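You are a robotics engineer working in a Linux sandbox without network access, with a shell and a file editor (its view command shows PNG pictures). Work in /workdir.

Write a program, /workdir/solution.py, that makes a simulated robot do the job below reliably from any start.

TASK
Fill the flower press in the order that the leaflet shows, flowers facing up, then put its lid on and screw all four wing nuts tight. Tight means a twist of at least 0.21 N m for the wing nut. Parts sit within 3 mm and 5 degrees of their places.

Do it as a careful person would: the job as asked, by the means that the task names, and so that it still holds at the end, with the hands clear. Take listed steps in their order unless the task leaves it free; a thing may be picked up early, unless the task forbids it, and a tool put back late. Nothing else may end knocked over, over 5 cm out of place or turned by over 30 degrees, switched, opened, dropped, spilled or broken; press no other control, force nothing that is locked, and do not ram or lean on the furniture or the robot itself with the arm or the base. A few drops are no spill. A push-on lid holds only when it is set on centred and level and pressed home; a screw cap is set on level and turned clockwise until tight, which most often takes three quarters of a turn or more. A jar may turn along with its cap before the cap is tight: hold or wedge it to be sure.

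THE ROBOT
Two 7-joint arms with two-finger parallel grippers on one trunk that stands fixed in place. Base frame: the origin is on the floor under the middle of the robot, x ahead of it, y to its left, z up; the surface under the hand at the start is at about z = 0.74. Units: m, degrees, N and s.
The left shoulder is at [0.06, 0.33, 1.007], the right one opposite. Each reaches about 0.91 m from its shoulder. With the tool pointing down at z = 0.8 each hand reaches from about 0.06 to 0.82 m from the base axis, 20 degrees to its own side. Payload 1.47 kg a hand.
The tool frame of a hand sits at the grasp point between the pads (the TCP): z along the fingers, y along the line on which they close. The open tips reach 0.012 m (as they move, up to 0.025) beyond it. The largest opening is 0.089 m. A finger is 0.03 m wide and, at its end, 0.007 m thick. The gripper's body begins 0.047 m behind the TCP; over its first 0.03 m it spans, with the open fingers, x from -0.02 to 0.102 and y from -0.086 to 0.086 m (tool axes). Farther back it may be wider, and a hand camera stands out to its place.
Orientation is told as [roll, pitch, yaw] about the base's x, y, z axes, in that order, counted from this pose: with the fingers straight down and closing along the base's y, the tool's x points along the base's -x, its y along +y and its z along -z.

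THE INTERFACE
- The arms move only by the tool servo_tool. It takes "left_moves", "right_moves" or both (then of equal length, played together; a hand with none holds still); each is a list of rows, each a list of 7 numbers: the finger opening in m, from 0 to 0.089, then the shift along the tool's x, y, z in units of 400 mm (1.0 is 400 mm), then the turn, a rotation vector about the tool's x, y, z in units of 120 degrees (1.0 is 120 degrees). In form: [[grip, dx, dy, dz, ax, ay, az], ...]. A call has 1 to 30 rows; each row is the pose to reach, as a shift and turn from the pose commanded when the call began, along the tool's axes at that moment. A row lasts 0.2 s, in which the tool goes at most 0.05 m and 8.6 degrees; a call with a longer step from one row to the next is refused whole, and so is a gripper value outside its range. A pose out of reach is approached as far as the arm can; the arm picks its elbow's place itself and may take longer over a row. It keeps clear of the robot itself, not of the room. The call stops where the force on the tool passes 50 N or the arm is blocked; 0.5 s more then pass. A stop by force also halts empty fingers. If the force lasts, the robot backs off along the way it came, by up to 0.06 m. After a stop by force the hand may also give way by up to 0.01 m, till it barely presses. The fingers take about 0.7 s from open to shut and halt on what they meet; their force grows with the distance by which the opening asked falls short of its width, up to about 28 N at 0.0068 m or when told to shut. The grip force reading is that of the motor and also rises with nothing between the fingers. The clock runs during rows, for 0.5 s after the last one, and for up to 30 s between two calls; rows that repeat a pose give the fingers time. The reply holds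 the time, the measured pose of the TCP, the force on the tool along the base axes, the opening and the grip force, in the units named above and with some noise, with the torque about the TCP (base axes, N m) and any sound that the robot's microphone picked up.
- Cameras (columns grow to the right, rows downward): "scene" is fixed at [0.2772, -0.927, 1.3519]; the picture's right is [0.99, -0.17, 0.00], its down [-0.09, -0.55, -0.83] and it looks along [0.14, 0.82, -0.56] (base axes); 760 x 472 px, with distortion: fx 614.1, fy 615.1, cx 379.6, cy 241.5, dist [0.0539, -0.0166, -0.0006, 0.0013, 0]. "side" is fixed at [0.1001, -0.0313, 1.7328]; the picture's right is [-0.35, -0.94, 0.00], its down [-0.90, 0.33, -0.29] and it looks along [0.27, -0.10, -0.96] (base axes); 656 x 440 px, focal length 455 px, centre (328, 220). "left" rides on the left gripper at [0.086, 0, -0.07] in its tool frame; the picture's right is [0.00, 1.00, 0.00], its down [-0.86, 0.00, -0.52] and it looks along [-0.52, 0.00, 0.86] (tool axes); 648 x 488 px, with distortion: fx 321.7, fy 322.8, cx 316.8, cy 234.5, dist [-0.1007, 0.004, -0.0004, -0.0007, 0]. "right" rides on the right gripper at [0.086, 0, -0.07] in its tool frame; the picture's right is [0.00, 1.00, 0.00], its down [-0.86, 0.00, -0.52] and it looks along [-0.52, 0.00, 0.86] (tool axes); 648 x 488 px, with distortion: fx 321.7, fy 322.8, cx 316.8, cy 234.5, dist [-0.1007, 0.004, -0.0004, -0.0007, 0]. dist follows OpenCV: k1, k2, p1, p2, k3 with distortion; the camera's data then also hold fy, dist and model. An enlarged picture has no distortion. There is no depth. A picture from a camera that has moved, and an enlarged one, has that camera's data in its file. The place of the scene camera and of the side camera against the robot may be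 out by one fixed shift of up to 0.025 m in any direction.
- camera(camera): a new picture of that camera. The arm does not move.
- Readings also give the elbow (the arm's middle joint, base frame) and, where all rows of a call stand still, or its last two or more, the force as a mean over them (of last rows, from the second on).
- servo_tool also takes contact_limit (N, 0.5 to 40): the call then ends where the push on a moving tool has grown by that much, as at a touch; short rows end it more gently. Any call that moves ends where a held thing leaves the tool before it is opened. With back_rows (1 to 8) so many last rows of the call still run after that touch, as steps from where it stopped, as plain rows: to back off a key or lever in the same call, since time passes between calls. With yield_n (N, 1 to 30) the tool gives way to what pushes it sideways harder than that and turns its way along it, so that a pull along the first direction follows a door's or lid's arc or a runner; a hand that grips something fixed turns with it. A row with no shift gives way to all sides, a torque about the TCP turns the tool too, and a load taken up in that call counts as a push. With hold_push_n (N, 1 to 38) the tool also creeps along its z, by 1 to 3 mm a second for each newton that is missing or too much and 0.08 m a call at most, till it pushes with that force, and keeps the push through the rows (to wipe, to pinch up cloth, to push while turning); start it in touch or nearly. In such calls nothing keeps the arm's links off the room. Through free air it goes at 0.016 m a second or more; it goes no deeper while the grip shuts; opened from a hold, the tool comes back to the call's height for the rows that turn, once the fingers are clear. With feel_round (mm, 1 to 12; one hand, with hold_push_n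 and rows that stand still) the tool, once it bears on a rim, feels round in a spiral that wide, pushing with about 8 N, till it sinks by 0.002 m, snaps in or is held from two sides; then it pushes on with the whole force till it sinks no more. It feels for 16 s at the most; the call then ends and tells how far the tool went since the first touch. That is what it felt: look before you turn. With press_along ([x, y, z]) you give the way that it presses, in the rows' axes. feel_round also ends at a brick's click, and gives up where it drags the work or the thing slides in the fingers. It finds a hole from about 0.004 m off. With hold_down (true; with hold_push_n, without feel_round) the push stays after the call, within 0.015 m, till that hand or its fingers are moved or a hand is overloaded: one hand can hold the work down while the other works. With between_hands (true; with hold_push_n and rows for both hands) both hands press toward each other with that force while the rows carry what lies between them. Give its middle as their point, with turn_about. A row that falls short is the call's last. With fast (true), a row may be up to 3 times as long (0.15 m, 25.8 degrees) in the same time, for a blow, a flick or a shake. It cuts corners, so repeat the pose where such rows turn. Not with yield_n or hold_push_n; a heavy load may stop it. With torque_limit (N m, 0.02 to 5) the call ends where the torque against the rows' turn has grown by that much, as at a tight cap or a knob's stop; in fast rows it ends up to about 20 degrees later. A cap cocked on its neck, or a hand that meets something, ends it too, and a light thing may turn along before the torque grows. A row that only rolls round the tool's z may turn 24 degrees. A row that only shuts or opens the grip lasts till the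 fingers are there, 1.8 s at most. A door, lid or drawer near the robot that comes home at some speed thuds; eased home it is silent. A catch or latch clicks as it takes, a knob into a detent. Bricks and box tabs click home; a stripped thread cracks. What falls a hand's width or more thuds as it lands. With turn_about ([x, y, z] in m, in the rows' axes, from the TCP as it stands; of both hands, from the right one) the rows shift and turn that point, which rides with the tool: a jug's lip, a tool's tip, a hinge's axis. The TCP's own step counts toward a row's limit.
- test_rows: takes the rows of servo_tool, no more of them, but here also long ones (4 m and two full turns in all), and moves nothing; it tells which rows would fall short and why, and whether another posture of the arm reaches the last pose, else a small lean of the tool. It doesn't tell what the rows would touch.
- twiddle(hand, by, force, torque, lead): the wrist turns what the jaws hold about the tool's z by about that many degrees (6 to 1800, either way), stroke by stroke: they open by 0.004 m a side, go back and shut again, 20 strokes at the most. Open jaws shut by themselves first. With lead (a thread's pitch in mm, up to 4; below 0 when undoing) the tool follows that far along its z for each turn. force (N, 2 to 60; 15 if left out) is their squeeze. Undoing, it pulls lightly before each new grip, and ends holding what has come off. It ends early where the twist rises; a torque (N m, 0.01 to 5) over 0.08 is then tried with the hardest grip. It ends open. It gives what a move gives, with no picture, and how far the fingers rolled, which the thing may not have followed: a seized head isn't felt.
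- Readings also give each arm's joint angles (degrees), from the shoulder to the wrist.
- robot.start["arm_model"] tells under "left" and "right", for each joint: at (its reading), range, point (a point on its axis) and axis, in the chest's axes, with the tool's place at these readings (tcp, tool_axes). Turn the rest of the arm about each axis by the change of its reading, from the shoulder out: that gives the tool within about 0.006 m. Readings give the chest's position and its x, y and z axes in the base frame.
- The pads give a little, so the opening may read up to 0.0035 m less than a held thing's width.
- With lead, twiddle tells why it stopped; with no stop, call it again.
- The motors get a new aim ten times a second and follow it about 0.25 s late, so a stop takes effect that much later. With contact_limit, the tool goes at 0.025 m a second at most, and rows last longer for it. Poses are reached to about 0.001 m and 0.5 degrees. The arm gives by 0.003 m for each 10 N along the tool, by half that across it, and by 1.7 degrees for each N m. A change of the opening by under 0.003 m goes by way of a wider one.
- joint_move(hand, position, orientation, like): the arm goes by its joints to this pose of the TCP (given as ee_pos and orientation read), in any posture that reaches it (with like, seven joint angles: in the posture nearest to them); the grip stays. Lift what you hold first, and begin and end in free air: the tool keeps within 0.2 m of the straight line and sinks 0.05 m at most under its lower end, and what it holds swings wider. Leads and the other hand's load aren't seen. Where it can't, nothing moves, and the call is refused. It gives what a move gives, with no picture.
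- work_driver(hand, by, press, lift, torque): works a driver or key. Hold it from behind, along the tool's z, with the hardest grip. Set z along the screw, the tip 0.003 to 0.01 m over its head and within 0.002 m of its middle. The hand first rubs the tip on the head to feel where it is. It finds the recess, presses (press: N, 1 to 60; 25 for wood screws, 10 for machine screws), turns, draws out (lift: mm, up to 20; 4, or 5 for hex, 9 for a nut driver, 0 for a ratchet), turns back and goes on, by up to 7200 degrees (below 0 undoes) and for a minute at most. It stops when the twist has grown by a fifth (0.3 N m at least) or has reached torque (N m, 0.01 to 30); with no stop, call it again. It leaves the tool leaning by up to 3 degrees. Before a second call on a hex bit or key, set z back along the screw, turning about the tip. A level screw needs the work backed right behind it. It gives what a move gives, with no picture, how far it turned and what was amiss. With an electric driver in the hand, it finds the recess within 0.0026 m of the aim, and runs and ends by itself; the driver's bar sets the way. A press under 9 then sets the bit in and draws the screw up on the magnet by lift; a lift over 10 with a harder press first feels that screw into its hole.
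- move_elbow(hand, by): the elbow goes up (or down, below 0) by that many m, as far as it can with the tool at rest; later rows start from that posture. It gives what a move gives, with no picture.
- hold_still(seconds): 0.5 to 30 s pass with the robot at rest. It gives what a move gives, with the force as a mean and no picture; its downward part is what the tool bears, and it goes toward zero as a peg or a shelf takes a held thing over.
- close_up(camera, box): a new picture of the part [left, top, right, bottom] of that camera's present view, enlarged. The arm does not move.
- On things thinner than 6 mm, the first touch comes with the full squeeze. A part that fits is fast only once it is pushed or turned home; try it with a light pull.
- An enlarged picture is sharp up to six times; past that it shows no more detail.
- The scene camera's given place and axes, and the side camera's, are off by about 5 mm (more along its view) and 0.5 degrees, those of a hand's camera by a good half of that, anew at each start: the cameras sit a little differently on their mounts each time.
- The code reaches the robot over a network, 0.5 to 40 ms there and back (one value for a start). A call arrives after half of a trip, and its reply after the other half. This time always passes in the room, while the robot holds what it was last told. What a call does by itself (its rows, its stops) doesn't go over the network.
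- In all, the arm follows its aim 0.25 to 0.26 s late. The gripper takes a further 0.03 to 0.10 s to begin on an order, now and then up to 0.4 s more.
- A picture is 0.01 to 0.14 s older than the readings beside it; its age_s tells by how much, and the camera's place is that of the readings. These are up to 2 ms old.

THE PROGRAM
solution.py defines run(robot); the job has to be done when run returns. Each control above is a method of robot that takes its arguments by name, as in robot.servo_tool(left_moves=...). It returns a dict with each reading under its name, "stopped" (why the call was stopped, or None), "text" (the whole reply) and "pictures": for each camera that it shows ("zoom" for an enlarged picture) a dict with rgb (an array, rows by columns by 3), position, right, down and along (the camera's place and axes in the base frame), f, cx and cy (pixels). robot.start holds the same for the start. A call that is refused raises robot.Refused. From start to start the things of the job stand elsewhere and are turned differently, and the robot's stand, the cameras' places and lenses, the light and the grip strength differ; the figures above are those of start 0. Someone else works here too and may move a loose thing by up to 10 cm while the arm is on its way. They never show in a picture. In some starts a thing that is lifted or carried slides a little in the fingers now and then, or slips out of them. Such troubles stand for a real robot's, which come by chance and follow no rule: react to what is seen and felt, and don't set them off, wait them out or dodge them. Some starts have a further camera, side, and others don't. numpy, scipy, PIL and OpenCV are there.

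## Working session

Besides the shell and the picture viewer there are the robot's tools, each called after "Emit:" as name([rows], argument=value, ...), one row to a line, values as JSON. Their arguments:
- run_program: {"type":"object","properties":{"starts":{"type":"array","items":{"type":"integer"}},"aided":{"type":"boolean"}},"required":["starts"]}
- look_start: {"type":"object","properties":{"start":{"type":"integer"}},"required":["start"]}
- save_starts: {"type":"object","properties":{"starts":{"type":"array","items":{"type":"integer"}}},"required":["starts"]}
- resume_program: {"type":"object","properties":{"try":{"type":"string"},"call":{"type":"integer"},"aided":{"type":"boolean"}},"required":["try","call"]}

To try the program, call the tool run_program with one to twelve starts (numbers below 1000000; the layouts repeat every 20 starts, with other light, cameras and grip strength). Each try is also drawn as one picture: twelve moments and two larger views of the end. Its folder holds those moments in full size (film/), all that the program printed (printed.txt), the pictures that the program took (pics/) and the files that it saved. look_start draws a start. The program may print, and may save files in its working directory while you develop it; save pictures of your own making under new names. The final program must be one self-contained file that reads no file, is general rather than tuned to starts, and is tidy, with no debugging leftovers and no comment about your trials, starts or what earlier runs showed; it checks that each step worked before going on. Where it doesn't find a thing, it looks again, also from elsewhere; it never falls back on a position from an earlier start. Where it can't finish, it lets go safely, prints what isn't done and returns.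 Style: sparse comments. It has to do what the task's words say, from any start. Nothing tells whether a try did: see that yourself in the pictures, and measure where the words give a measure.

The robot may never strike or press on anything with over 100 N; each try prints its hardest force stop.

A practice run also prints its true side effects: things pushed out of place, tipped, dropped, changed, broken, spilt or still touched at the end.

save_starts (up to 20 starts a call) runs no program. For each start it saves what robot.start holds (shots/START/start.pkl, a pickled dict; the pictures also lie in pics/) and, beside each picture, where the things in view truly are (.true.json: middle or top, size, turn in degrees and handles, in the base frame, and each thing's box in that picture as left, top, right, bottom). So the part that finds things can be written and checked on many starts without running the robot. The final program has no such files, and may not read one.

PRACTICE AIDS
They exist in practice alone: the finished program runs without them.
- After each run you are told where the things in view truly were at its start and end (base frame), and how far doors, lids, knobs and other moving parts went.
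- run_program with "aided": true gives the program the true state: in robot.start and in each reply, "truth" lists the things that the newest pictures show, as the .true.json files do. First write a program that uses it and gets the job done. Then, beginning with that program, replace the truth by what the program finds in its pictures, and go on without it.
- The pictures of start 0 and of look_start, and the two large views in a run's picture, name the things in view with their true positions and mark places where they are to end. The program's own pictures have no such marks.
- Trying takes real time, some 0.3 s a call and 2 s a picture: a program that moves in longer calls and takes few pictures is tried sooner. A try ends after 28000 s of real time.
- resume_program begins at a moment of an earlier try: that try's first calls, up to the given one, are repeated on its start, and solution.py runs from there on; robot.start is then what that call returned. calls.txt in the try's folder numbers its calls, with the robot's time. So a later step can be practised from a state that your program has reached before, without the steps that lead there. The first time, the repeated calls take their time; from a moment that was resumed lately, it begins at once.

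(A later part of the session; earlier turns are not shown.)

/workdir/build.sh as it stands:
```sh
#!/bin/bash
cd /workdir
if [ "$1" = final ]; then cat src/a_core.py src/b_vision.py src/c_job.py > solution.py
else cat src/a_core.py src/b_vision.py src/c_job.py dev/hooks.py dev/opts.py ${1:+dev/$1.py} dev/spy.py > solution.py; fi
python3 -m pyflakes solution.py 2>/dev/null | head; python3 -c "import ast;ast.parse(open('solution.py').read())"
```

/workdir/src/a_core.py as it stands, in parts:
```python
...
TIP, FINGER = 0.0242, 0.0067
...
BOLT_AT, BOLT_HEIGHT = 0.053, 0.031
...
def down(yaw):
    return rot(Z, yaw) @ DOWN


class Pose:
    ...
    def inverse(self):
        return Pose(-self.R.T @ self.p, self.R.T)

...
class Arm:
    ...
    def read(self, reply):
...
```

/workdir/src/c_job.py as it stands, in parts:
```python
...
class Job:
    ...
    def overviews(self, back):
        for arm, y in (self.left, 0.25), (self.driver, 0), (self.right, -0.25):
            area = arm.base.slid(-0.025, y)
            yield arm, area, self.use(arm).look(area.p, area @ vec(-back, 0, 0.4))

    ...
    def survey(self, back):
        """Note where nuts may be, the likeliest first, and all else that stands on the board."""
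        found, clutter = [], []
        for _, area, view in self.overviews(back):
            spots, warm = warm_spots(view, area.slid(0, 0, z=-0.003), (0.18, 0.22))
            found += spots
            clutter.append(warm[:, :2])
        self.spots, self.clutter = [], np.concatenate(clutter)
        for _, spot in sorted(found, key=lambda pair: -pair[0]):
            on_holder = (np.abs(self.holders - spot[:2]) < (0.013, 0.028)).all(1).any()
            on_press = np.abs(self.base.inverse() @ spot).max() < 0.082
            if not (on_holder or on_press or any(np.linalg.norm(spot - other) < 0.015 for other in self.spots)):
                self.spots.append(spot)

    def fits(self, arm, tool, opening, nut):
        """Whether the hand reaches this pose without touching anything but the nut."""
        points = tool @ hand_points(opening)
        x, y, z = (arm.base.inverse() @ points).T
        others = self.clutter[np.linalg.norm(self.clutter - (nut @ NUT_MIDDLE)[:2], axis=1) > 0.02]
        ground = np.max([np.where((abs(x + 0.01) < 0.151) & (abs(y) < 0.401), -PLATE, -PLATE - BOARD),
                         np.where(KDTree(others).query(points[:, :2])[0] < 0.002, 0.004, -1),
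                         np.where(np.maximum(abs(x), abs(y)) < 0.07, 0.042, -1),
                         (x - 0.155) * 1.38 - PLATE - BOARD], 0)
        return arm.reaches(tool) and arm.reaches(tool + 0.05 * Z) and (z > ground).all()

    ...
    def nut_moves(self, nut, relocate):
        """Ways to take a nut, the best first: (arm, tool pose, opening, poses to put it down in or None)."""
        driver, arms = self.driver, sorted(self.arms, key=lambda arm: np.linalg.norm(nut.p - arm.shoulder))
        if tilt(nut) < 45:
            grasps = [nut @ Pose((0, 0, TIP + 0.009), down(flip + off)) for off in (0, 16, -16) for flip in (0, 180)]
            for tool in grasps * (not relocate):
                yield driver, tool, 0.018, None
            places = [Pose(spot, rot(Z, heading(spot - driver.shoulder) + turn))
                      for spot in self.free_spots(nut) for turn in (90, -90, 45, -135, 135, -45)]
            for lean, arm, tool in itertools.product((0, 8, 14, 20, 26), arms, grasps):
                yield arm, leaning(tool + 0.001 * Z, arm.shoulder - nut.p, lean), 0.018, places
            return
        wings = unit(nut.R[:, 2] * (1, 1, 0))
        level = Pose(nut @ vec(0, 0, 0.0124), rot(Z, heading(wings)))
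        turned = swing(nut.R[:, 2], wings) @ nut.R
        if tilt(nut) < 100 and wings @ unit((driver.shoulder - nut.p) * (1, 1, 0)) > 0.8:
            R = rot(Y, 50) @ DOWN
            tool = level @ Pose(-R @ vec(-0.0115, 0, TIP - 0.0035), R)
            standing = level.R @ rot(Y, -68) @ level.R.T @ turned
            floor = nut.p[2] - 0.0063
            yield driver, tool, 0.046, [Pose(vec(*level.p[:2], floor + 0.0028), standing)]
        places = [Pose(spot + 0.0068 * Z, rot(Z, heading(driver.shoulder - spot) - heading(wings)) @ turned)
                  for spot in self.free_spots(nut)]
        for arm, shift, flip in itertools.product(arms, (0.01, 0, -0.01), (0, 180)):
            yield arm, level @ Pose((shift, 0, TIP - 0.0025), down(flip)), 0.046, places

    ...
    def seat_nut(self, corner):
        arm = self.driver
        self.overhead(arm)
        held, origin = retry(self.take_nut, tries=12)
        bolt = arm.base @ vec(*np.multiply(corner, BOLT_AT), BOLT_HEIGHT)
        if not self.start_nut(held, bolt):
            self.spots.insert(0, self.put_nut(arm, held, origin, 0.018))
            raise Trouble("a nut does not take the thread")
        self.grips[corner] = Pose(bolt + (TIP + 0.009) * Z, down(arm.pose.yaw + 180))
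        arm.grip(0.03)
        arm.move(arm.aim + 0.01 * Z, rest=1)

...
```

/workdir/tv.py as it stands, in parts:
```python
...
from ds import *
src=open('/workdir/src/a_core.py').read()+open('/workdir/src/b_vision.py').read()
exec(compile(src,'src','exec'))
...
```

```bash
cd /workdir && cat > ed.py <<'E'
def sub(path, old, new):
    s=open(path).read(); assert s.count(old)==1,(path,old,s.count(old)); open(path,'w').write(s.replace(old,new))
def cut(path, a, b, new):
    s=open(path).read(); i=s.index(a); j=s.index(b,i) if b else len(s); open(path,'w').write(s[:i]+new+s[j:])
A,B,C='/workdir/src/a_core.py','/workdir/src/b_vision.py','/workdir/src/c_job.py'
E
python3 - <<'E'
from ed import *
sub(C,'(self.left, 0.25), (self.driver, 0), (self.right, -0.25)','(self.left, 0.28), (self.driver, 0), (self.right, -0.28)')
sub(C,'''(0.18, 0.22))
            found += spots
            clutter.append(warm[:, :2])''','''(0.18, 0.18))
            found += spots
            clutter.append(warm[np.abs(self.base.inverse() @ warm).max(1) > 0.08, :2])''')
sub(C,'''                         np.where(np.maximum(abs(x), abs(y)) < 0.07, 0.042, -1),
''','''                         np.where((np.maximum(abs(x), abs(y)) < 0.076) & (np.minimum(abs(x), abs(y)) > 0.043), 0, -1),
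                         np.where(np.maximum(abs(x), abs(y)) < 0.0685, 0.027, -1),
                         np.where((abs(x) < 0.012) & (abs(y) < 0.058), 0.043, -1),
                         np.where(np.hypot(abs(x) - BOLT_AT, abs(y) - BOLT_AT) < 0.018, 0.05, -1),
''')
s=open(C).read()
s=s.replace('yield driver, tool, 0.018, None','yield driver, tool, 0.011, None').replace('lean), 0.018, places','lean), 0.011, places').replace('origin, 0.018))','origin, 0.011))')
s=s.replace('(0, 0, TIP + 0.009), down(flip + off)','(0, 0, TIP + 0.0098), down(flip + off)').replace('(0, 8, 14, 20, 26), arms','(0, 4, 8, 14, 20, 26), arms')
s=s.replace('for off in (0, 16, -16)','for off in (0, 10, -10)')
open(C,'w').write(s)
E
./build.sh;  for k in 1 6 7 12 13 14 16; do python3 mock.py $k >/dev/null; echo "== $k"; grep -B2 "TROUBLE in nut_plan" /tmp/mock/log.txt | grep see_nut | sed 's/.*-> /FAIL /' | sort -u; grep "nut_plan (" /tmp/mock/log.txt | grep -v "None)$" | sed 's/.*nut_plan //' | cut -c1-130; done
```

```text
== 1
(P(540.0,308.0,748.0|0.0,0.0,-47.0) True) -> (left P(540.0,308.0,783.0|71.8,165.1,0.0) 0.011 P(500.0,115.0,748.0|0.0,0.0,135.3))
(P(759.0,92.0,748.0|-0.0,-0.0,-175.0) True) -> (left P(753.5,93.9,782.3|173.6,7.6,19.9) 0.011 P(580.0,35.0,748.0|0.0,0.0,125.1))
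(P(731.0,-151.0,748.0|0.0,0.0,39.0) False) -> (right P(729.4,-151.4,782.9|-58.8,165.9,-0.5) 0.011 P(680.0,-185.0,748.0|0.0,0.0,103
== 6
== 7
(P(314.0,215.8,746.0|72.0,-64.8,-64.8) False) -> (left P(291.7,213.5,767.7|179.8,9.4,0.0) 0.046 P(350.0,205.0,754.8|88.0,-22.3,-22
(P(350.0,205.0,754.8|88.0,-22.3,-22.3) False) -> (right P(340.1,186.7,776.9|-123.6,-73.6,-57.7) 0.046 P(344.1,194.1,751.3|21.5,-5.
== 12
(P(592.0,240.0,748.0|-0.0,-0.0,-115.0) True) -> (left P(592.0,240.0,783.0|151.8,96.7,0.0) 0.011 P(480.0,145.0,748.0|0.0,0.0,138.5)
== 13
(P(705.0,47.0,748.0|0.0,0.0,-5.0) True) -> (left P(703.5,47.7,782.9|7.7,176.1,-2.2) 0.011 P(590.0,15.0,748.0|0.0,0.0,123.1))
== 14
(P(724.0,-102.0,748.0|-0.0,-0.0,-142.0) False) -> (right P(722.4,-102.5,782.9|164.0,73.0,6.2) 0.011 P(620.0,-35.0,748.0|0.0,0.0,11
(P(757.0,-50.0,748.0|0.0,0.0,-38.0) False) -> (right P(751.6,-52.2,782.3|40.7,163.2,12.1) 0.011 P(620.0,-35.0,748.0|0.0,0.0,117.8)
== 16
(P(757.0,-93.0,748.0|-0.0,-0.0,-140.0) False) -> (right P(751.5,-94.9,782.3|167.6,61.0,21.9) 0.011 P(620.0,-35.0,748.0|0.0,0.0,117
(P(742.0,-214.0,748.0|0.0,0.0,46.0) False) -> (right P(740.3,-214.3,782.9|-68.8,162.1,-1.4) 0.011 P(680.0,-235.0,748.0|0.0,0.0,98.
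```

Emit:
run_program(starts=[41,46,47,48,49,54,56,50], aided=true)

```text
start 41: the program ran to its end; ended at 1063 s after 496 calls; force stops 0; side effects: none; picture: runs/021_start41/film.png
truly, at the start (base frame, m): corrugated card middle [0.51, 0.24, 0.808], turned -90.0 degrees; pansy blotter middle [0.664, -0.26, 0.808], turned -90.0 degrees; corrugated card middle [0.585, 0.24, 0.808], turned -90.0 degrees; fern blotter middle [0.589, -0.4, 0.808], turned -90.0 degrees; corrugated card middle [0.66, 0.24, 0.808], turned -90.0 degrees; marigold blotter middle [0.514, -0.275, 0.808], turned -90.0 degrees; flower press lid middle [0.65, 0.083, 0.76], turned -90.0 degrees; wing nut middle [0.54, 0.308, 0.756], turned -47.0 degrees; wing nut middle [0.759, 0.092, 0.756], turned -175.0 degrees; wing nut middle [0.731, -0.151, 0.756], turned 39.0 degrees; wing nut middle [0.515, 0.035, 0.756], turned -75.0 degrees; flower press base middle [0.63, -0.085, 0.768], turned -90.0 degrees; flower press drawing board middle [0.62, -0.085, 0.75], turned -90.0 degrees
truly, at the end (base frame, m): corrugated card middle [0.628, -0.086, 0.763], turned -91.0 degrees; pansy blotter middle [0.628, -0.087, 0.761], turned -90.0 degrees; corrugated card middle [0.629, -0.087, 0.766], turned -90.0 degrees; fern blotter middle [0.629, -0.084, 0.769], turned -90.0 degrees; corrugated card middle [0.628, -0.087, 0.758], turned -90.0 degrees; marigold blotter middle [0.629, -0.084, 0.771], turned -90.0 degrees; flower press lid middle [0.629, -0.085, 0.784], turned -91.0 degrees; wing nut middle [0.681, -0.139, 0.79], turned -124.0 degrees; wing nut middle [0.576, -0.032, 0.79], turned -111.0 degrees; wing nut middle [0.575, -0.138, 0.789], turned -117.0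 degrees; wing nut middle [0.682, -0.033, 0.79], turned -124.0 degrees; flower press base middle [0.629, -0.086, 0.768], turned -91.0 degrees; flower press drawing board middle [0.619, -0.086, 0.75], turned -90.0 degrees; flower press leaflet middle [0.921, -0.109, 0.873], turned -93.0 degrees
Not done: the right hand does not hold what it should

start 46: the program ran to its end; ended at 1025 s after 456 calls; force stops 0; side effects: none; picture: runs/021_start46/film.png
truly, at the start (base frame, m): corrugated card middle [0.41, 0.14, 0.808], turned -90.0 degrees; pansy blotter middle [0.565, -0.36, 0.808], turned -90.0 degrees; corrugated card middle [0.485, 0.14, 0.808], turned -90.0 degrees; fern blotter middle [0.49, -0.5, 0.808], turned -90.0 degrees; corrugated card middle [0.56, 0.14, 0.808], turned -90.0 degrees; marigold blotter middle [0.415, -0.375, 0.808], turned -90.0 degrees; flower press lid middle [0.459, -0.02, 0.76], turned 20.0 degrees; wing nut middle [0.6, 0.074, 0.756], turned 10.0 degrees; wing nut middle [0.624, -0.16, 0.756], turned -77.0 degrees; wing nut middle [0.359, -0.407, 0.749], turned 164.0 degrees; wing nut middle [0.557, -0.464, 0.756], turned 58.0 degrees; flower press base middle [0.53, -0.185, 0.768], turned -90.0 degrees; flower press drawing board middle [0.52, -0.185, 0.75], turned -90.0 degrees
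truly, at the end (base frame, m): corrugated card middle [0.53, -0.187, 0.768], turned -90.0 degrees; pansy blotter middle [0.53, -0.184, 0.761], turned -89.0 degrees; corrugated card middle [0.529, -0.186, 0.763], turned -90.0 degrees; fern blotter middle [0.529, -0.185, 0.766], turned -90.0 degrees; corrugated card middle [0.531, -0.187, 0.758], turned -91.0 degrees; marigold blotter middle [0.529, -0.186, 0.771], turned -91.0 degrees; flower press lid middle [0.53, -0.186, 0.784], turned -90.0 degrees; wing nut middle [0.582, -0.239, 0.789], turned -7.0 degrees; wing nut middle [0.477, -0.133, 0.789], turned -135.0 degrees; wing nut middle [0.476, -0.239, 0.789], turned 13.0 degrees; wing nut middle [0.583, -0.133, 0.789], turned 88.0 degrees

start 47: the program ran to its end; ended at 364 s after 190 calls; force stops 0; side effects: press marigold on the floor; picture: runs/021_start47/film.png
truly, at the start (base frame, m): corrugated card middle [0.36, 0.29, 0.808], turned -90.0 degrees; pansy blotter middle [0.514, -0.21, 0.808], turned -90.0 degrees; corrugated card middle [0.435, 0.29, 0.808], turned -90.0 degrees; fern blotter middle [0.439, -0.35, 0.808], turned -90.0 degrees; corrugated card middle [0.51, 0.29, 0.808], turned -90.0 degrees; marigold blotter middle [0.364, -0.225, 0.808], turned -90.0 degrees; flower press lid middle [0.5, 0.133, 0.76], turned -90.0 degrees; wing nut middle [0.573, -0.067, 0.756], turned -81.0 degrees; wing nut middle [0.359, 0.153, 0.756], turned 71.0 degrees; wing nut middle [0.393, 0.09, 0.756], turned -135.0 degrees; wing nut middle [0.306, 0.215, 0.746], turned 96.0 degrees; flower press base middle [0.48, -0.035, 0.768], turned -90.0 degrees; flower press drawing board middle [0.47, -0.035, 0.75], turned -90.0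 degrees; flower press leaflet middle [0.787, -0.02, 0.873], turned -84.0 degrees
truly, at the end (base frame, m): corrugated card middle [0.48, -0.036, 0.768], turned -90.0 degrees; pansy blotter middle [0.48, -0.034, 0.761], turned -89.0 degrees; corrugated card middle [0.479, -0.035, 0.763], turned -90.0 degrees; fern blotter middle [0.479, -0.034, 0.766], turned -90.0 degrees; corrugated card middle [0.48, -0.037, 0.758], turned -90.0 degrees; marigold blotter middle [0.133, -0.278, 0.001], turned -15.0 degrees; flower press lid middle [0.5, 0.133, 0.76], turned -90.0 degrees; wing nut middle [0.573, -0.067, 0.756], turned -81.0 degrees; wing nut middle [0.359, 0.153, 0.756], turned 71.0 degrees; wing nut middle [0.393, 0.09, 0.756], turned -135.0 degrees; wing nut middle [0.306, 0.215, 0.746], turned 96.0 degrees; flower press base middle [0.48, -0.035, 0.768], turned -90.0 degrees; flower press drawing board middle [0.47, -0.035, 0.75], turned -90.0 degrees
Not done: the right arm did not get through: stopped in row 2 (right hand): the held thing left the tool; the commanded pose is now the measured one

start 48: the program ran to its end; ended at 1307 s after 629 calls; force stops 0; side effects: none; picture: runs/021_start48/film.png
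truly, at the start (base frame, m): corrugated card middle [0.36, 0.19, 0.808], turned -90.0 degrees; pansy blotter middle [0.514, -0.31, 0.808], turned -90.0 degrees; corrugated card middle [0.435, 0.19, 0.808], turned -90.0 degrees; fern blotter middle [0.439, -0.45, 0.808], turned -90.0 degrees; corrugated card middle [0.51, 0.19, 0.808], turned -90.0 degrees; marigold blotter middle [0.364, -0.325, 0.808], turned -90.0 degrees; flower press lid middle [0.5, 0.033, 0.76], turned -90.0 degrees; wing nut middle [0.365, -0.01, 0.756], turned 85.0 degrees; wing nut middle [0.298, 0.085, 0.745], turned 101.0 degrees; wing nut middle [0.566, -0.272, 0.756], turned -139.0 degrees; wing nut middle [0.473, -0.52, 0.756], turned -65.0 degrees; flower press base middle [0.48, -0.135, 0.768], turned -90.0 degrees; flower press drawing board middle [0.47, -0.135, 0.75], turned -90.0 degrees; flower press leaflet middle [0.77, -0.085, 0.873], turned -95.0 degrees
truly, at the end (base frame, m): corrugated card middle [0.477, -0.135, 0.768], turned -91.0 degrees; pansy blotter middle [0.478, -0.134, 0.761], turned -90.0 degrees; corrugated card middle [0.478, -0.134, 0.763], turned -91.0 degrees; fern blotter middle [0.478, -0.134, 0.766], turned -91.0 degrees; corrugated card middle [0.477, -0.135, 0.758], turned -90.0 degrees; marigold blotter middle [0.477, -0.135, 0.771], turned -91.0 degrees; flower press lid middle [0.478, -0.134, 0.784], turned -90.0 degrees; wing nut middle [0.341, 0.072, 0.753], turned 144.0 degrees; wing nut middle [0.426, -0.188, 0.79], turned -119.0 degrees; wing nut middle [0.532, -0.188, 0.79], turned -123.0 degrees; flower press base middle [0.479, -0.135, 0.768], turned -90.0 degrees; flower press drawing board middle [0.469, -0.135, 0.75], turned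 -90.0 degrees
Not done: no nut is seen where one was expected

start 49: the program ran to its end; ended at 1177 s after 567 calls; force stops 0; side effects: none; picture: runs/021_start49/film.png
truly, at the start (base frame, m): corrugated card middle [0.31, 0.24, 0.808], turned -90.0 degrees; pansy blotter middle [0.464, -0.26, 0.808], turned -90.0 degrees; corrugated card middle [0.385, 0.24, 0.808], turned -90.0 degrees; fern blotter middle [0.389, -0.4, 0.808], turned -90.0 degrees; corrugated card middle [0.46, 0.24, 0.808], turned -90.0 degrees; marigold blotter middle [0.314, -0.275, 0.808], turned -90.0 degrees; flower press lid middle [0.45, 0.083, 0.76], turned -90.0 degrees; wing nut middle [0.348, 0.018, 0.756], turned -133.0 degrees; wing nut middle [0.252, 0.23, 0.745], turned -100.0 degrees; wing nut middle [0.32, 0.134, 0.756], turned 158.0 degrees; wing nut middle [0.351, -0.327, 0.756], turned -168.0 degrees; flower press base middle [0.43, -0.085, 0.768], turned -90.0 degrees; flower press drawing board middle [0.42, -0.085, 0.75], turned -90.0 degrees; flower press leaflet middle [0.719, -0.169, 0.873], turned -98.0 degrees
truly, at the end (base frame, m): corrugated card middle [0.429, -0.087, 0.768], turned -90.0 degrees; pansy blotter middle [0.429, -0.086, 0.761], turned -90.0 degrees; corrugated card middle [0.43, -0.086, 0.763], turned -90.0 degrees; fern blotter middle [0.429, -0.085, 0.766], turned -91.0 degrees; corrugated card middle [0.428, -0.087, 0.758], turned -90.0 degrees; marigold blotter middle [0.429, -0.086, 0.771], turned -90.0 degrees; flower press lid middle [0.429, -0.086, 0.784], turned -89.0 degrees; wing nut middle [0.376, -0.139, 0.79], turned 71.0 degrees; wing nut middle [0.252, 0.23, 0.745], turned -100.0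 degrees; wing nut middle [0.482, -0.139, 0.79], turned 64.0 degrees; wing nut middle [0.482, -0.033, 0.79], turned 76.0 degrees; flower press drawing board middle [0.42, -0.085, 0.75], turned -90.0 degrees; flower press base middle [0.429, -0.086, 0.768], turned -90.0 degrees
Not done: the right arm did not get through: out of reach

start 54: the program ran to its end; ended at 1409 s after 674 calls; force stops 0; side effects: none; picture: runs/021_start54/film.png
truly, at the start (base frame, m): corrugated card middle [0.51, 0.19, 0.808], turned -90.0 degrees; pansy blotter middle [0.665, -0.31, 0.808], turned -90.0 degrees; corrugated card middle [0.585, 0.19, 0.808], turned -90.0 degrees; fern blotter middle [0.59, -0.45, 0.808], turned -90.0 degrees; corrugated card middle [0.66, 0.19, 0.808], turned -90.0 degrees; marigold blotter middle [0.515, -0.325, 0.808], turned -90.0 degrees; flower press lid middle [0.621, 0.038, 0.76], turned 12.0 degrees; wing nut middle [0.724, -0.102, 0.756], turned -142.0 degrees; wing nut middle [0.757, -0.05, 0.756], turned -38.0 degrees; wing nut middle [0.444, -0.341, 0.748], turned 129.0 degrees; wing nut middle [0.462, 0.092, 0.749], turned 59.0 degrees; flower press base middle [0.63, -0.135, 0.768], turned -90.0 degrees; flower press drawing board middle [0.62, -0.135, 0.75], turned -90.0 degrees
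truly, at the end (base frame, m): corrugated card middle [0.627, -0.138, 0.768], turned -91.0 degrees; pansy blotter middle [0.627, -0.137, 0.761], turned -91.0 degrees; corrugated card middle [0.627, -0.137, 0.763], turned -92.0 degrees; fern blotter middle [0.627, -0.137, 0.766], turned -92.0 degrees; corrugated card middle [0.626, -0.138, 0.758], turned -91.0 degrees; marigold blotter middle [0.626, -0.137, 0.771], turned -91.0 degrees; flower press lid middle [0.627, -0.137, 0.784], turned -90.0 degrees; wing nut middle [0.68, -0.19, 0.79], turned -127.0 degrees; wing nut middle [0.68, -0.084, 0.79], turned -119.0 degrees; wing nut middle [0.444, -0.341, 0.748], turned 129.0 degrees; wing nut middle [0.574, -0.189, 0.79], turned -126.0 degrees; flower press drawing board middle [0.618, -0.136, 0.75], turned -90.0 degrees; flower press base middle [0.627, -0.137, 0.768], turned -90.0 degrees
Not done: no nut is seen where one was expected

start 56: the program ran to its end; ended at 1523 s after 727 calls; force stops 0; side effects: none; picture: runs/021_start56/film.png
truly, at the start (base frame, m): corrugated card middle [0.51, 0.19, 0.808], turned -90.0 degrees; pansy blotter middle [0.664, -0.31, 0.808], turned -90.0 degrees; corrugated card middle [0.585, 0.19, 0.808], turned -90.0 degrees; fern blotter middle [0.589, -0.45, 0.808], turned -90.0 degrees; corrugated card middle [0.66, 0.19, 0.808], turned -90.0 degrees; marigold blotter middle [0.514, -0.325, 0.808], turned -90.0 degrees; flower press lid middle [0.65, 0.033, 0.76], turned -90.0 degrees; wing nut middle [0.757, -0.093, 0.756], turned -140.0 degrees; wing nut middle [0.742, -0.214, 0.756], turned 46.0 degrees; wing nut middle [0.707, -0.354, 0.756], turned -116.0 degrees; wing nut middle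 [0.495, -0.009, 0.756], turned 111.0 degrees; flower press base middle [0.63, -0.135, 0.768], turned -90.0 degrees; flower press drawing board middle [0.62, -0.135, 0.75], turned -90.0 degrees
truly, at the end (base frame, m): corrugated card middle [0.628, -0.138, 0.768], turned -90.0 degrees; pansy blotter middle [0.628, -0.136, 0.761], turned -90.0 degrees; corrugated card middle [0.628, -0.137, 0.763], turned -90.0 degrees; fern blotter middle [0.629, -0.136, 0.766], turned -90.0 degrees; corrugated card middle [0.628, -0.138, 0.758], turned -91.0 degrees; marigold blotter middle [0.627, -0.137, 0.771], turned -90.0 degrees; flower press lid middle [0.628, -0.137, 0.784], turned -90.0 degrees; wing nut middle [0.717, -0.078, 0.756], turned -119.0 degrees; wing nut middle [0.68, -0.084, 0.79], turned 131.0 degrees; wing nut middle [0.68, -0.19, 0.79], turned -128.0 degrees; wing nut middle [0.574, -0.19, 0.79], turned 55.0 degrees; flower press drawing board middle [0.618, -0.136, 0.75], turned -90.0 degrees; flower press base middle [0.627, -0.137, 0.768], turned -90.0 degrees
Not done: no nut is seen where one was expected

start 50: the program ran to its end; ended at 281 s after 142 calls; force stops 0; side effects: none; picture: runs/021_start50/film.png
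truly, at the start (base frame, m): corrugated card middle [0.51, 0.14, 0.808], turned -90.0 degrees; pansy blotter middle [0.665, -0.36, 0.808], turned -90.0 degrees; corrugated card middle [0.585, 0.14, 0.808], turned -90.0 degrees; fern blotter middle [0.59, -0.5, 0.808], turned -90.0 degrees; corrugated card middle [0.66, 0.14, 0.808], turned -90.0 degrees; marigold blotter middle [0.515, -0.375, 0.808], turned -90.0 degrees; flower press lid middle [0.69, -0.019, 0.76], turned 99.0 degrees; wing nut middle [0.701, -0.302, 0.756], turned -156.0 degrees; wing nut middle [0.557, -0.341, 0.756], turned -37.0 degrees; wing nut middle [0.448, -0.105, 0.748], turned -153.0 degrees; wing nut middle [0.565, -0.286, 0.756], turned 71.0 degrees; flower press drawing board middle [0.62, -0.185, 0.75], turned -90.0 degrees; flower press base middle [0.63, -0.185, 0.768], turned -90.0 degrees
truly, at the end (base frame, m): corrugated card middle [0.51, 0.14, 0.808], turned -90.0 degrees; pansy blotter middle [0.63, -0.183, 0.761], turned -90.0 degrees; corrugated card middle [0.63, -0.186, 0.763], turned -90.0 degrees; fern blotter middle [0.59, -0.5, 0.808], turned -90.0 degrees; corrugated card middle [0.63, -0.186, 0.758], turned -91.0 degrees; marigold blotter middle [0.515, -0.375, 0.808], turned -90.0 degrees; flower press lid middle [0.69, -0.019, 0.76], turned 99.0 degrees; wing nut middle [0.701, -0.302, 0.756], turned -156.0 degrees; wing nut middle [0.557, -0.341, 0.756], turned -37.0 degrees; wing nut middle [0.448, -0.105, 0.748], turned -153.0 degrees; wing nut middle [0.565, -0.286, 0.756], turned 71.0 degrees; flower press base middle [0.63, -0.185, 0.768], turned -90.0 degrees; flower press drawing board middle [0.62, -0.185, 0.75], turned -90.0 degrees
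Not done: the right arm did not get through: out of reach
```

```bash
cd /workdir; echo 47; tail -9 runs/021_start47/log.txt | cut -c1-200 | head -6; tail -9 runs/021_start47/calls.txt | tr '\n' ';'; echo; echo 50; tail -9 runs/021_start50/log.txt | cut -c1-260 | head -5; echo 46; grep -n "turn_nut" runs/021_start46/log.txt | sed 's/.*turn_nut//' | tr '\n' ';'; echo; grep "True" runs/021_start46/log.txt | grep stroke | cut -c9-100 | tail -12; echo 41;  tail -12 runs/021_start41/log.txt | cut -c1-150 | head -10
```

```text
47
   TRUTH [0.48, -0.035, 0.768] -90.0 card 0,-1,11 y-90 t0 | pans 0,1,4 y-89 t0 | card -1,0,6 y-90 t0 | fern -1,1,9 y-90 t0 | card 0,-2,1 y-90 t0
#180 t348 add_sheet (card 1) -> None
  #182 t352 find_sheet (marigold 1) -> (right P(365.7,-225.1,808.7|0.6,-90.0,0.6))
     fly right t355 [ -30  -12   -4  139   51  101 -137] err 1.4
 #189 t363 take_sheet (marigold 1) -> (right P(18.2,0.0,68.6|88.7,17.6,-17.6))
  #190 t364 stopped in row 2 (right hand): the held thing left the tool; ['heard: thud']
182 351.8 s close_up;183 353.5 s servo_tool;184 355.1 s joint_move;185 356.3 s servo_tool;186 360.0 s servo_tool;187 360.9 s servo_tool;188 362.2 s servo_tool;189 363.3 s servo_tool;190 364.1 s servo_tool;
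50
TROUBLE in take_sheet the right arm did not get through: out of reach q [-27 -18  -1 119   0  79 -58] [ -40   67  -27   25   80  134 -119]
  #133 t268 find_sheet (fern 1) -> (right P(591.0,-501.1,808.3|-0.1,-90.0,-0.1))
REFUSED joint_move it found no way there; nothing moved
  #135 t273  ['right hand out of reach, approached as far as the arm can: row 9 (row 9: the arm is stretched; short by 0.009 m and 4.0 degrees)']
     fly right t275 [ -39   67  -31   26   83  134 -119] err 9.0
46
 ((-1 -1) 0.1 180 22.5 8) -> None; ((1 1) 0.1 180 22.5 8) -> None; ((1 -1) 0.1 180 22.5 8) -> None; ((-1 1) 0.1 180 22.5 8) -> None; ((-1 -1) 0.07 180 12 12) -> 369.6; ((1 1) 0.07 180 12 12) -> 21.16; ((1 -1) 0.07 180 12 12) -> 395.3; ((-1 1) 0.07 180 12 12) -> 324.6; ((-1 -1) 0.26 90 5 12) -> 24.64; ((1 1) 0.26 90 5 12) -> 311.7; ((1 -1) 0.26 90 5 12) -> 21.06; ((-1 1) 0.26 90 5 12) -> 54.1; ((-1 -1) 0.26 50 3 12) -> 4.1; ((1 1) 0.26 50 3 12) -> -0.3594; ((1 -1) 0.26 50 3 12) -> 1.02; ((-1 1) 0.26 50 3 12) -> 2.059;
stroke 9 True [ 476.5 -238.8  815.2] F [-0.5  0.  -0.3] Mz -0.02 q7 -29.6 w 2.7
stroke 21 True [ 581.9 -133.4  819.6] F [-0.5  0.6  0.1] Mz -0.01 q7 -156.3 w 2.9
stroke 35 True [ 582.1 -238.7  816.4] F [-0.4 -0.5  0.9] Mz 0.0 q7 -140.2 w 2.8
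stroke 144 True [ 475.9 -132.6  816.9] F [-0.2  0.5  0.5] Mz -0.04 q7 -26.4 w 2.8
stroke 25 True [ 477.5 -238.9  816.3] F [1.4 0.4 0.4] Mz -0.06 q7 44.8 w 2.6
stroke 42 True [ 582.6 -132.5  817.2] F [2.6 0.7 1.5] Mz 0.27 q7 -25.1 w 3.4
stroke 21 True [ 582.3 -238.4  816.9] F [0.3 0.7 0.3] Mz -0.12 q7 59.4 w 2.8
stroke 54 True [ 475.3 -133.4  817.1] F [-1.5  0.7  1.2] Mz -0.07 q7 26.7 w 2.8
stroke 4 True [ 478.1 -238.7  816.6] F [0.9 0.1 0. ] Mz -0.07 q7 48.6 w 2.4
stroke -0 True [ 581.9 -131.8  816.7] F [ 0.8 -0.4  0.3] Mz 0.18 q7 -25.3 w 2.7
stroke 1 True [ 582.6 -238.9  816.8] F [ 1.3  0.2 -0.1] Mz -0.11 q7 -118.4 w 2.8
stroke 2 True [ 475.7 -133.4  816. ] F [-0.8 -1.3  1.6] Mz -0.12 q7 28.3 w 2.9
41
        stroke 180 False [575.2 -32.6 817.7] F [ 0.3  2.2 -0.1] Mz 0.03 q7 140.7 w 2.8
#482 t1019 turn_nut ((-1 1) 0.1 180 22.5 8) -> None
        stroke 180 False [ 575.2 -139.4  817.6] F [-2.6 -1.4  0.3] Mz -0.01 q7 140.1 w 3.0
        stroke 180 False [ 575.2 -139.6  817.1] F [-1.  -1.   2.3] Mz 0.03 q7 140.1 w 3.0
        stroke 180 False [ 576.1 -138.6  815.5] F [-0.5  0.   1.3] Mz 0.07 q7 140.4 w 3.0
  #488 t1048 stopped in row 11 (right hand): the torque grew by the amoun 
        stroke -1 True [ 574.8 -137.8  814.3] F [ 0.6  0.5 -0.7] Mz 0.49 q7 -26.6 w 4.1
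 #490 t1050 turn_nut ((-1 -1) 0.07 180 12 12) -> 539
  #494 t1060  ['right hand out of reach, approached as far as the arm can: row 10 (row 10: joint 7 at its end (1 is at the shoulder); short by 0.001 m
TROUBLE in turn_nut the right hand does not hold what it should q [-26 -18  -1 119   0  79 -58] [  -4   78   79   55  -74   88 -175]
```

```bash
cd /workdir && f(){ grep -v "stroke\|fly\|settle\|press z\|TROUBLE in take_nut\|TROUBLE in seat\|overhead\|turn_nut\|stopped in row" runs/021_start$1/log.txt | sed -n '/add_lid/,$p' | cut -c1-$2; }; echo 48; f 48 175 | awk '/seat_nut \(/{n++} n>=2' | head -32; echo 49; f 49 200 | awk '/seat_nut \(/{n++} n>=3' | head -12
```

```text
48
#307 t612 seat_nut ((1 1)) -> None
   #325 t671 fit_nut () -> (P(473.0,-518.9,749.2|4.3,-1.2,114.1) 0.788)
  #325 t671 see_nut (right [ 0.4725 -0.5181  0.7544]) -> P(473.3,-519.3,748.4|0.0,0.0,114.1)
   TRUTH nut 532,-82,790 y68 t0 | nut 298,85,745 y101 t119 | nut 426,-188,790 y-119 t0 | nut 473,-520,756 y-65 t0
  #325 t671 nut_plan (P(473.3,-519.3,748.4|0.0,0.0,114.1) False) -> (right P(473.3,-519.3,782.4|151.1,-97.9,0.0) 0.011 None)
 #330 t683 take_nut () -> (P(-0.1,-0.0,33.7|-0.0,-180.0,0.0) P(473.3,-519.3,748.4|0.0,0.0,114.1))
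   HELD start_nut yaw 114 tilt 0: nut 0,0,1 y-66 t1
 #340 t704 start_nut (P(-0.1,-0.0,33.7|-0.0,-180.0,0.0) [ 0.5322 -0.1877  0.7884]) -> True
#342 t706 seat_nut ((1 -1)) -> None
   #360 t766 fit_nut () -> (P(260.5,-51.6,765.2|125.2,116.9,44.7) 0.3517)
TROUBLE in see_nut no nut is seen where one was expected q [-24 -18  -3 119  -1  79 -57] [  69  -18   -1  144  -16   51 -100]
   #364 t773 fit_nut () -> (P(239.0,-187.8,768.9|35.3,-136.4,-31.4) 0.4118)
TROUBLE in see_nut no nut is seen where one was expected q [-24 -18  -3 119  -1  79 -57] [  65  -31   -5  154  -20   68 -112]
   #368 t781 fit_nut () -> (P(235.5,-352.2,757.1|24.3,48.0,89.5) 0.3682)
TROUBLE in see_nut no nut is seen where one was expected q [-24 -18  -3 119  -1  79 -57] [  46  -40  -20  157  -27   78 -104]
   #372 t790 fit_nut () -> (P(259.8,172.3,726.6|43.7,62.8,38.2) 0.2541)
TROUBLE in see_nut no nut is seen where one was expected q [-24 -18  -3 119  -1  79 -57] [ 50  -7  22 145 -39  17 -16]
   #376 t798 fit_nut () -> (P(256.6,-293.6,755.4|81.2,114.1,50.5) 0.3287)
TROUBLE in see_nut no nut is seen where one was expected q [-24 -18  -3 119  -1  79 -57] [  63  -41  -22  156  -28   79 -104]
   #380 t805 fit_nut () -> (P(229.5,-257.3,776.5|33.5,43.5,112.3) 0.3931)
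TROUBLE in see_nut no nut is seen where one was expected q [-24 -18  -3 119  -1  79 -57] [  69  -39  -18  156  -26   76 -105]
   #384 t814 fit_nut () -> (P(267.9,-531.9,755.1|86.0,101.1,27.5) 0.3828)
TROUBLE in see_nut no nut is seen where one was expected q [-24 -18  -3 119  -1  79 -57] [ 41 -48 -54 146 -48  86 -85]
   #388 t822 fit_nut () -> (P(275.7,-549.3,729.9|-28.6,-36.3,124.2) 0.3804)
TROUBLE in see_nut no nut is seen where one was expected q [-24 -18  -3 119  -1  79 -57] [ 41 -47 -60 142 -51  86 -83]
   #392 t830 fit_nut () -> (P(244.1,-566.1,756.1|-35.4,-16.4,57.3) 0.4359)
TROUBLE in see_nut no nut is seen where one was expected q [-24 -18  -3 119  -1  79 -57] [ 40 -48 -62 140 -52  85 -83]
   #396 t838 fit_nut () -> (P(263.2,-473.5,762.0|112.2,60.6,23.5) 0.3581)
TROUBLE in see_nut no nut is seen where one was expected q [-24 -18  -3 119  -1  79 -57] [ 44 -49 -50 149 -46  87 -86]
   #400 t847 fit_nut () -> (P(270.8,-436.6,759.7|102.2,107.8,17.0) 0.3689)
TROUBLE in see_nut no nut is seen where one was expected q [-24 -18  -3 119  -1  79 -57] [ 51 -49 -44 153 -41  87 -89]
  #412 t872 survey (0.1) -> None
49
#339 t694 seat_nut ((1 -1)) -> None
   #358 t761 fit_nut () -> (P(204.1,-158.5,765.7|91.4,90.5,43.7) 0.4274)
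TROUBLE in see_nut no nut is seen where one was expected q [-24 -18  -3 119  -1  79 -57] [  63  -35   11  155  -11   68 -121]
   #362 t769 fit_nut () -> (P(212.2,81.6,729.8|-65.6,118.2,71.9) 0.3816)
TROUBLE in see_nut no nut is seen where one was expected q [-24 -18  -3 119  -1  79 -57] [  60  -19   16  145   -8   46 -100]
  #363 t775  ["right hand out of reach, approached as far as the arm can: row 8 (row 8: the arm would meet the robot's body; short by 0.022 m and 4.0 degrees)"]
TROUBLE in see_nut the right arm did not get through: out of reach q [-24 -18  -3 119  -1  79 -57] [  -2 -102   12  178   24   94 -128]
  #365 t778  ["right hand out of reach, approached as far as the arm can: row 1 (row 1: the arm would meet the robot's body; short by 0.04 m and 7.0 degrees)"]
TROUBLE in see_nut the right arm did not get through: out of reach q [-24 -18  -3 119  -1  79 -57] [  -2 -102   12  178   24   94 -128]
  #367 t780  ["right hand out of reach, approached as far as the arm can: row 1 (row 1: the arm would meet the robot's body; short by 0.043 m and 8.0 degrees)"]
TROUBLE in see_nut the right arm did not get through: out of reach q [-24 -18  -3 119  -1  79 -57] [  -2 -102   12  178   24   94 -128]
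   #372 t787 fit_nut () -> (P(195.6,-261.0,754.0|25.0,-139.4,-43.3) 0.4156)
```

```bash
cd /workdir && f(){ grep -v "stroke\|fly\|settle\|press z\|TROUBLE in take_nut\|TROUBLE in seat\|overhead\|turn_nut\|stopped in row" runs/021_start$1/log.txt | sed -n '/add_lid/,$p' | cut -c1-$2; }; echo 54; f 54 150 | grep "spots\|fit_nut" | head -14; echo 56; f 56 170 | awk '/seat_nut \(/{n++} n>=3' | head -24
```

```text
54
   spots [[465, 95], [425, -11], [424, -158], [424, 22], [425, 170], [757, -49], [725, -101], [424, -196], [424, -278], [424, -227], [424, -254], [423
   #248 t477 fit_nut () -> (P(461.2,92.1,740.4|0.3,-1.1,58.8) 0.7908)
   #282 t564 fit_nut () -> (P(407.9,-40.9,758.7|91.2,89.8,41.3) 0.4069)
   #286 t574 fit_nut () -> (P(405.2,-167.1,754.2|15.8,27.9,81.2) 0.3509)
   #290 t582 fit_nut () -> (P(405.3,-9.1,742.0|35.9,80.0,49.1) 0.3446)
   #294 t591 fit_nut () -> (P(396.9,179.7,764.4|50.0,128.2,70.7) 0.3416)
   #299 t601 fit_nut () -> (P(756.0,-49.9,749.2|3.2,-1.2,141.3) 0.8069)
   #314 t629 fit_nut () -> (P(619.0,-34.1,748.1|3.8,-2.7,118.3) 0.787)
   #349 t725 fit_nut () -> (P(722.9,-102.2,748.6|-0.6,0.7,37.4) 0.8169)
   #363 t754 fit_nut () -> (P(617.6,-33.0,749.0|2.5,-2.1,118.0) 0.7862)
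   #396 t856 fit_nut () -> (P(400.4,-230.0,777.7|64.0,82.2,-2.2) 0.4422)
   #400 t864 fit_nut () -> (P(406.2,-281.4,759.6|22.5,27.7,86.2) 0.365)
   #404 t872 fit_nut () -> (P(405.0,-239.8,758.3|21.5,27.1,85.1) 0.3588)
   #408 t879 fit_nut () -> (P(405.1,-274.1,774.7|85.2,87.1,11.5) 0.3933)
56
#422 t899 seat_nut ((1 -1)) -> None
   #440 t963 fit_nut () -> (P(424.9,-578.0,729.1|100.0,-86.3,-27.3) 0.3129)
TROUBLE in see_nut no nut is seen where one was expected q [-25 -18  -3 119  -1  79 -57] [ -4 -17 -24 145 -26  42 -73]
   #444 t970 fit_nut () -> (P(416.0,-391.1,731.6|-8.6,44.7,69.5) 0.3416)
TROUBLE in see_nut no nut is seen where one was expected q [-25 -18  -3 119  -1  79 -57] [  16  -18  -14  143  -21   57 -103]
   #448 t978 fit_nut () -> (P(416.4,-561.7,757.9|118.3,-20.1,-2.1) 0.3047)
TROUBLE in see_nut no nut is seen where one was expected q [-25 -18  -3 119  -1  79 -57] [ -2 -18 -23 144 -25  44 -78]
   #452 t985 fit_nut () -> (P(422.5,-419.2,709.1|-19.4,41.9,73.6) 0.3205)
TROUBLE in see_nut no nut is seen where one was expected q [-24 -18  -3 119  -1  79 -57] [  13  -19  -15  144  -22   56 -100]
   #456 t993 fit_nut () -> (P(411.1,144.3,737.1|85.2,111.5,19.8) 0.2002)
TROUBLE in see_nut no nut is seen where one was expected q [-24 -18  -3 119  -1  79 -57] [ 32  -1  25 139 -61  19  19]
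   #463 t1008 fit_nut () -> (P(413.1,263.7,741.9|48.1,-37.8,-127.9) 0.3025)
TROUBLE in see_nut no nut is seen where one was expected q [   5  -20   18  144   -9   54 -112] [-26 -18  -1 119   0  79 -58]
   #470 t1024 fit_nut () -> (P(410.5,196.9,726.8|94.4,62.4,66.5) 0.1911)
TROUBLE in see_nut no nut is seen where one was expected q [-24 -18  -3 119  -1  79 -57] [ 29  11  36 128 -72  27  36]
   #474 t1031 fit_nut () -> (P(413.2,223.7,728.2|-48.0,-99.2,-129.8) 0.1754)
TROUBLE in see_nut no nut is seen where one was expected q [-24 -18  -3 119  -1  79 -57] [ 36  15  30 123 -73  28  35]
   #481 t1046 fit_nut () -> (P(422.1,283.8,720.1|51.4,-140.2,-73.2) 0.3473)
TROUBLE in see_nut no nut is seen where one was expected q [  -2  -19   18  144   -9   55 -113] [-26 -18  -1 119   0  79 -58]
   #488 t1061 fit_nut () -> (P(382.7,8.1,790.7|111.2,-101.6,-0.5) 0.2354)
TROUBLE in see_nut no nut is seen where one was expected q [-26 -18  -1 119   0  79 -58] [  6 -17  47 148   1  22 -65]
  #500 t1084 survey (-0.04) -> None
   spots [[718, -77], [421, -176], [423, 2], [421, -356]]
   #504 t1089 fit_nut () -> (P(716.0,-77.0,749.4|-0.5,-0.3,61.2) 0.685)
```

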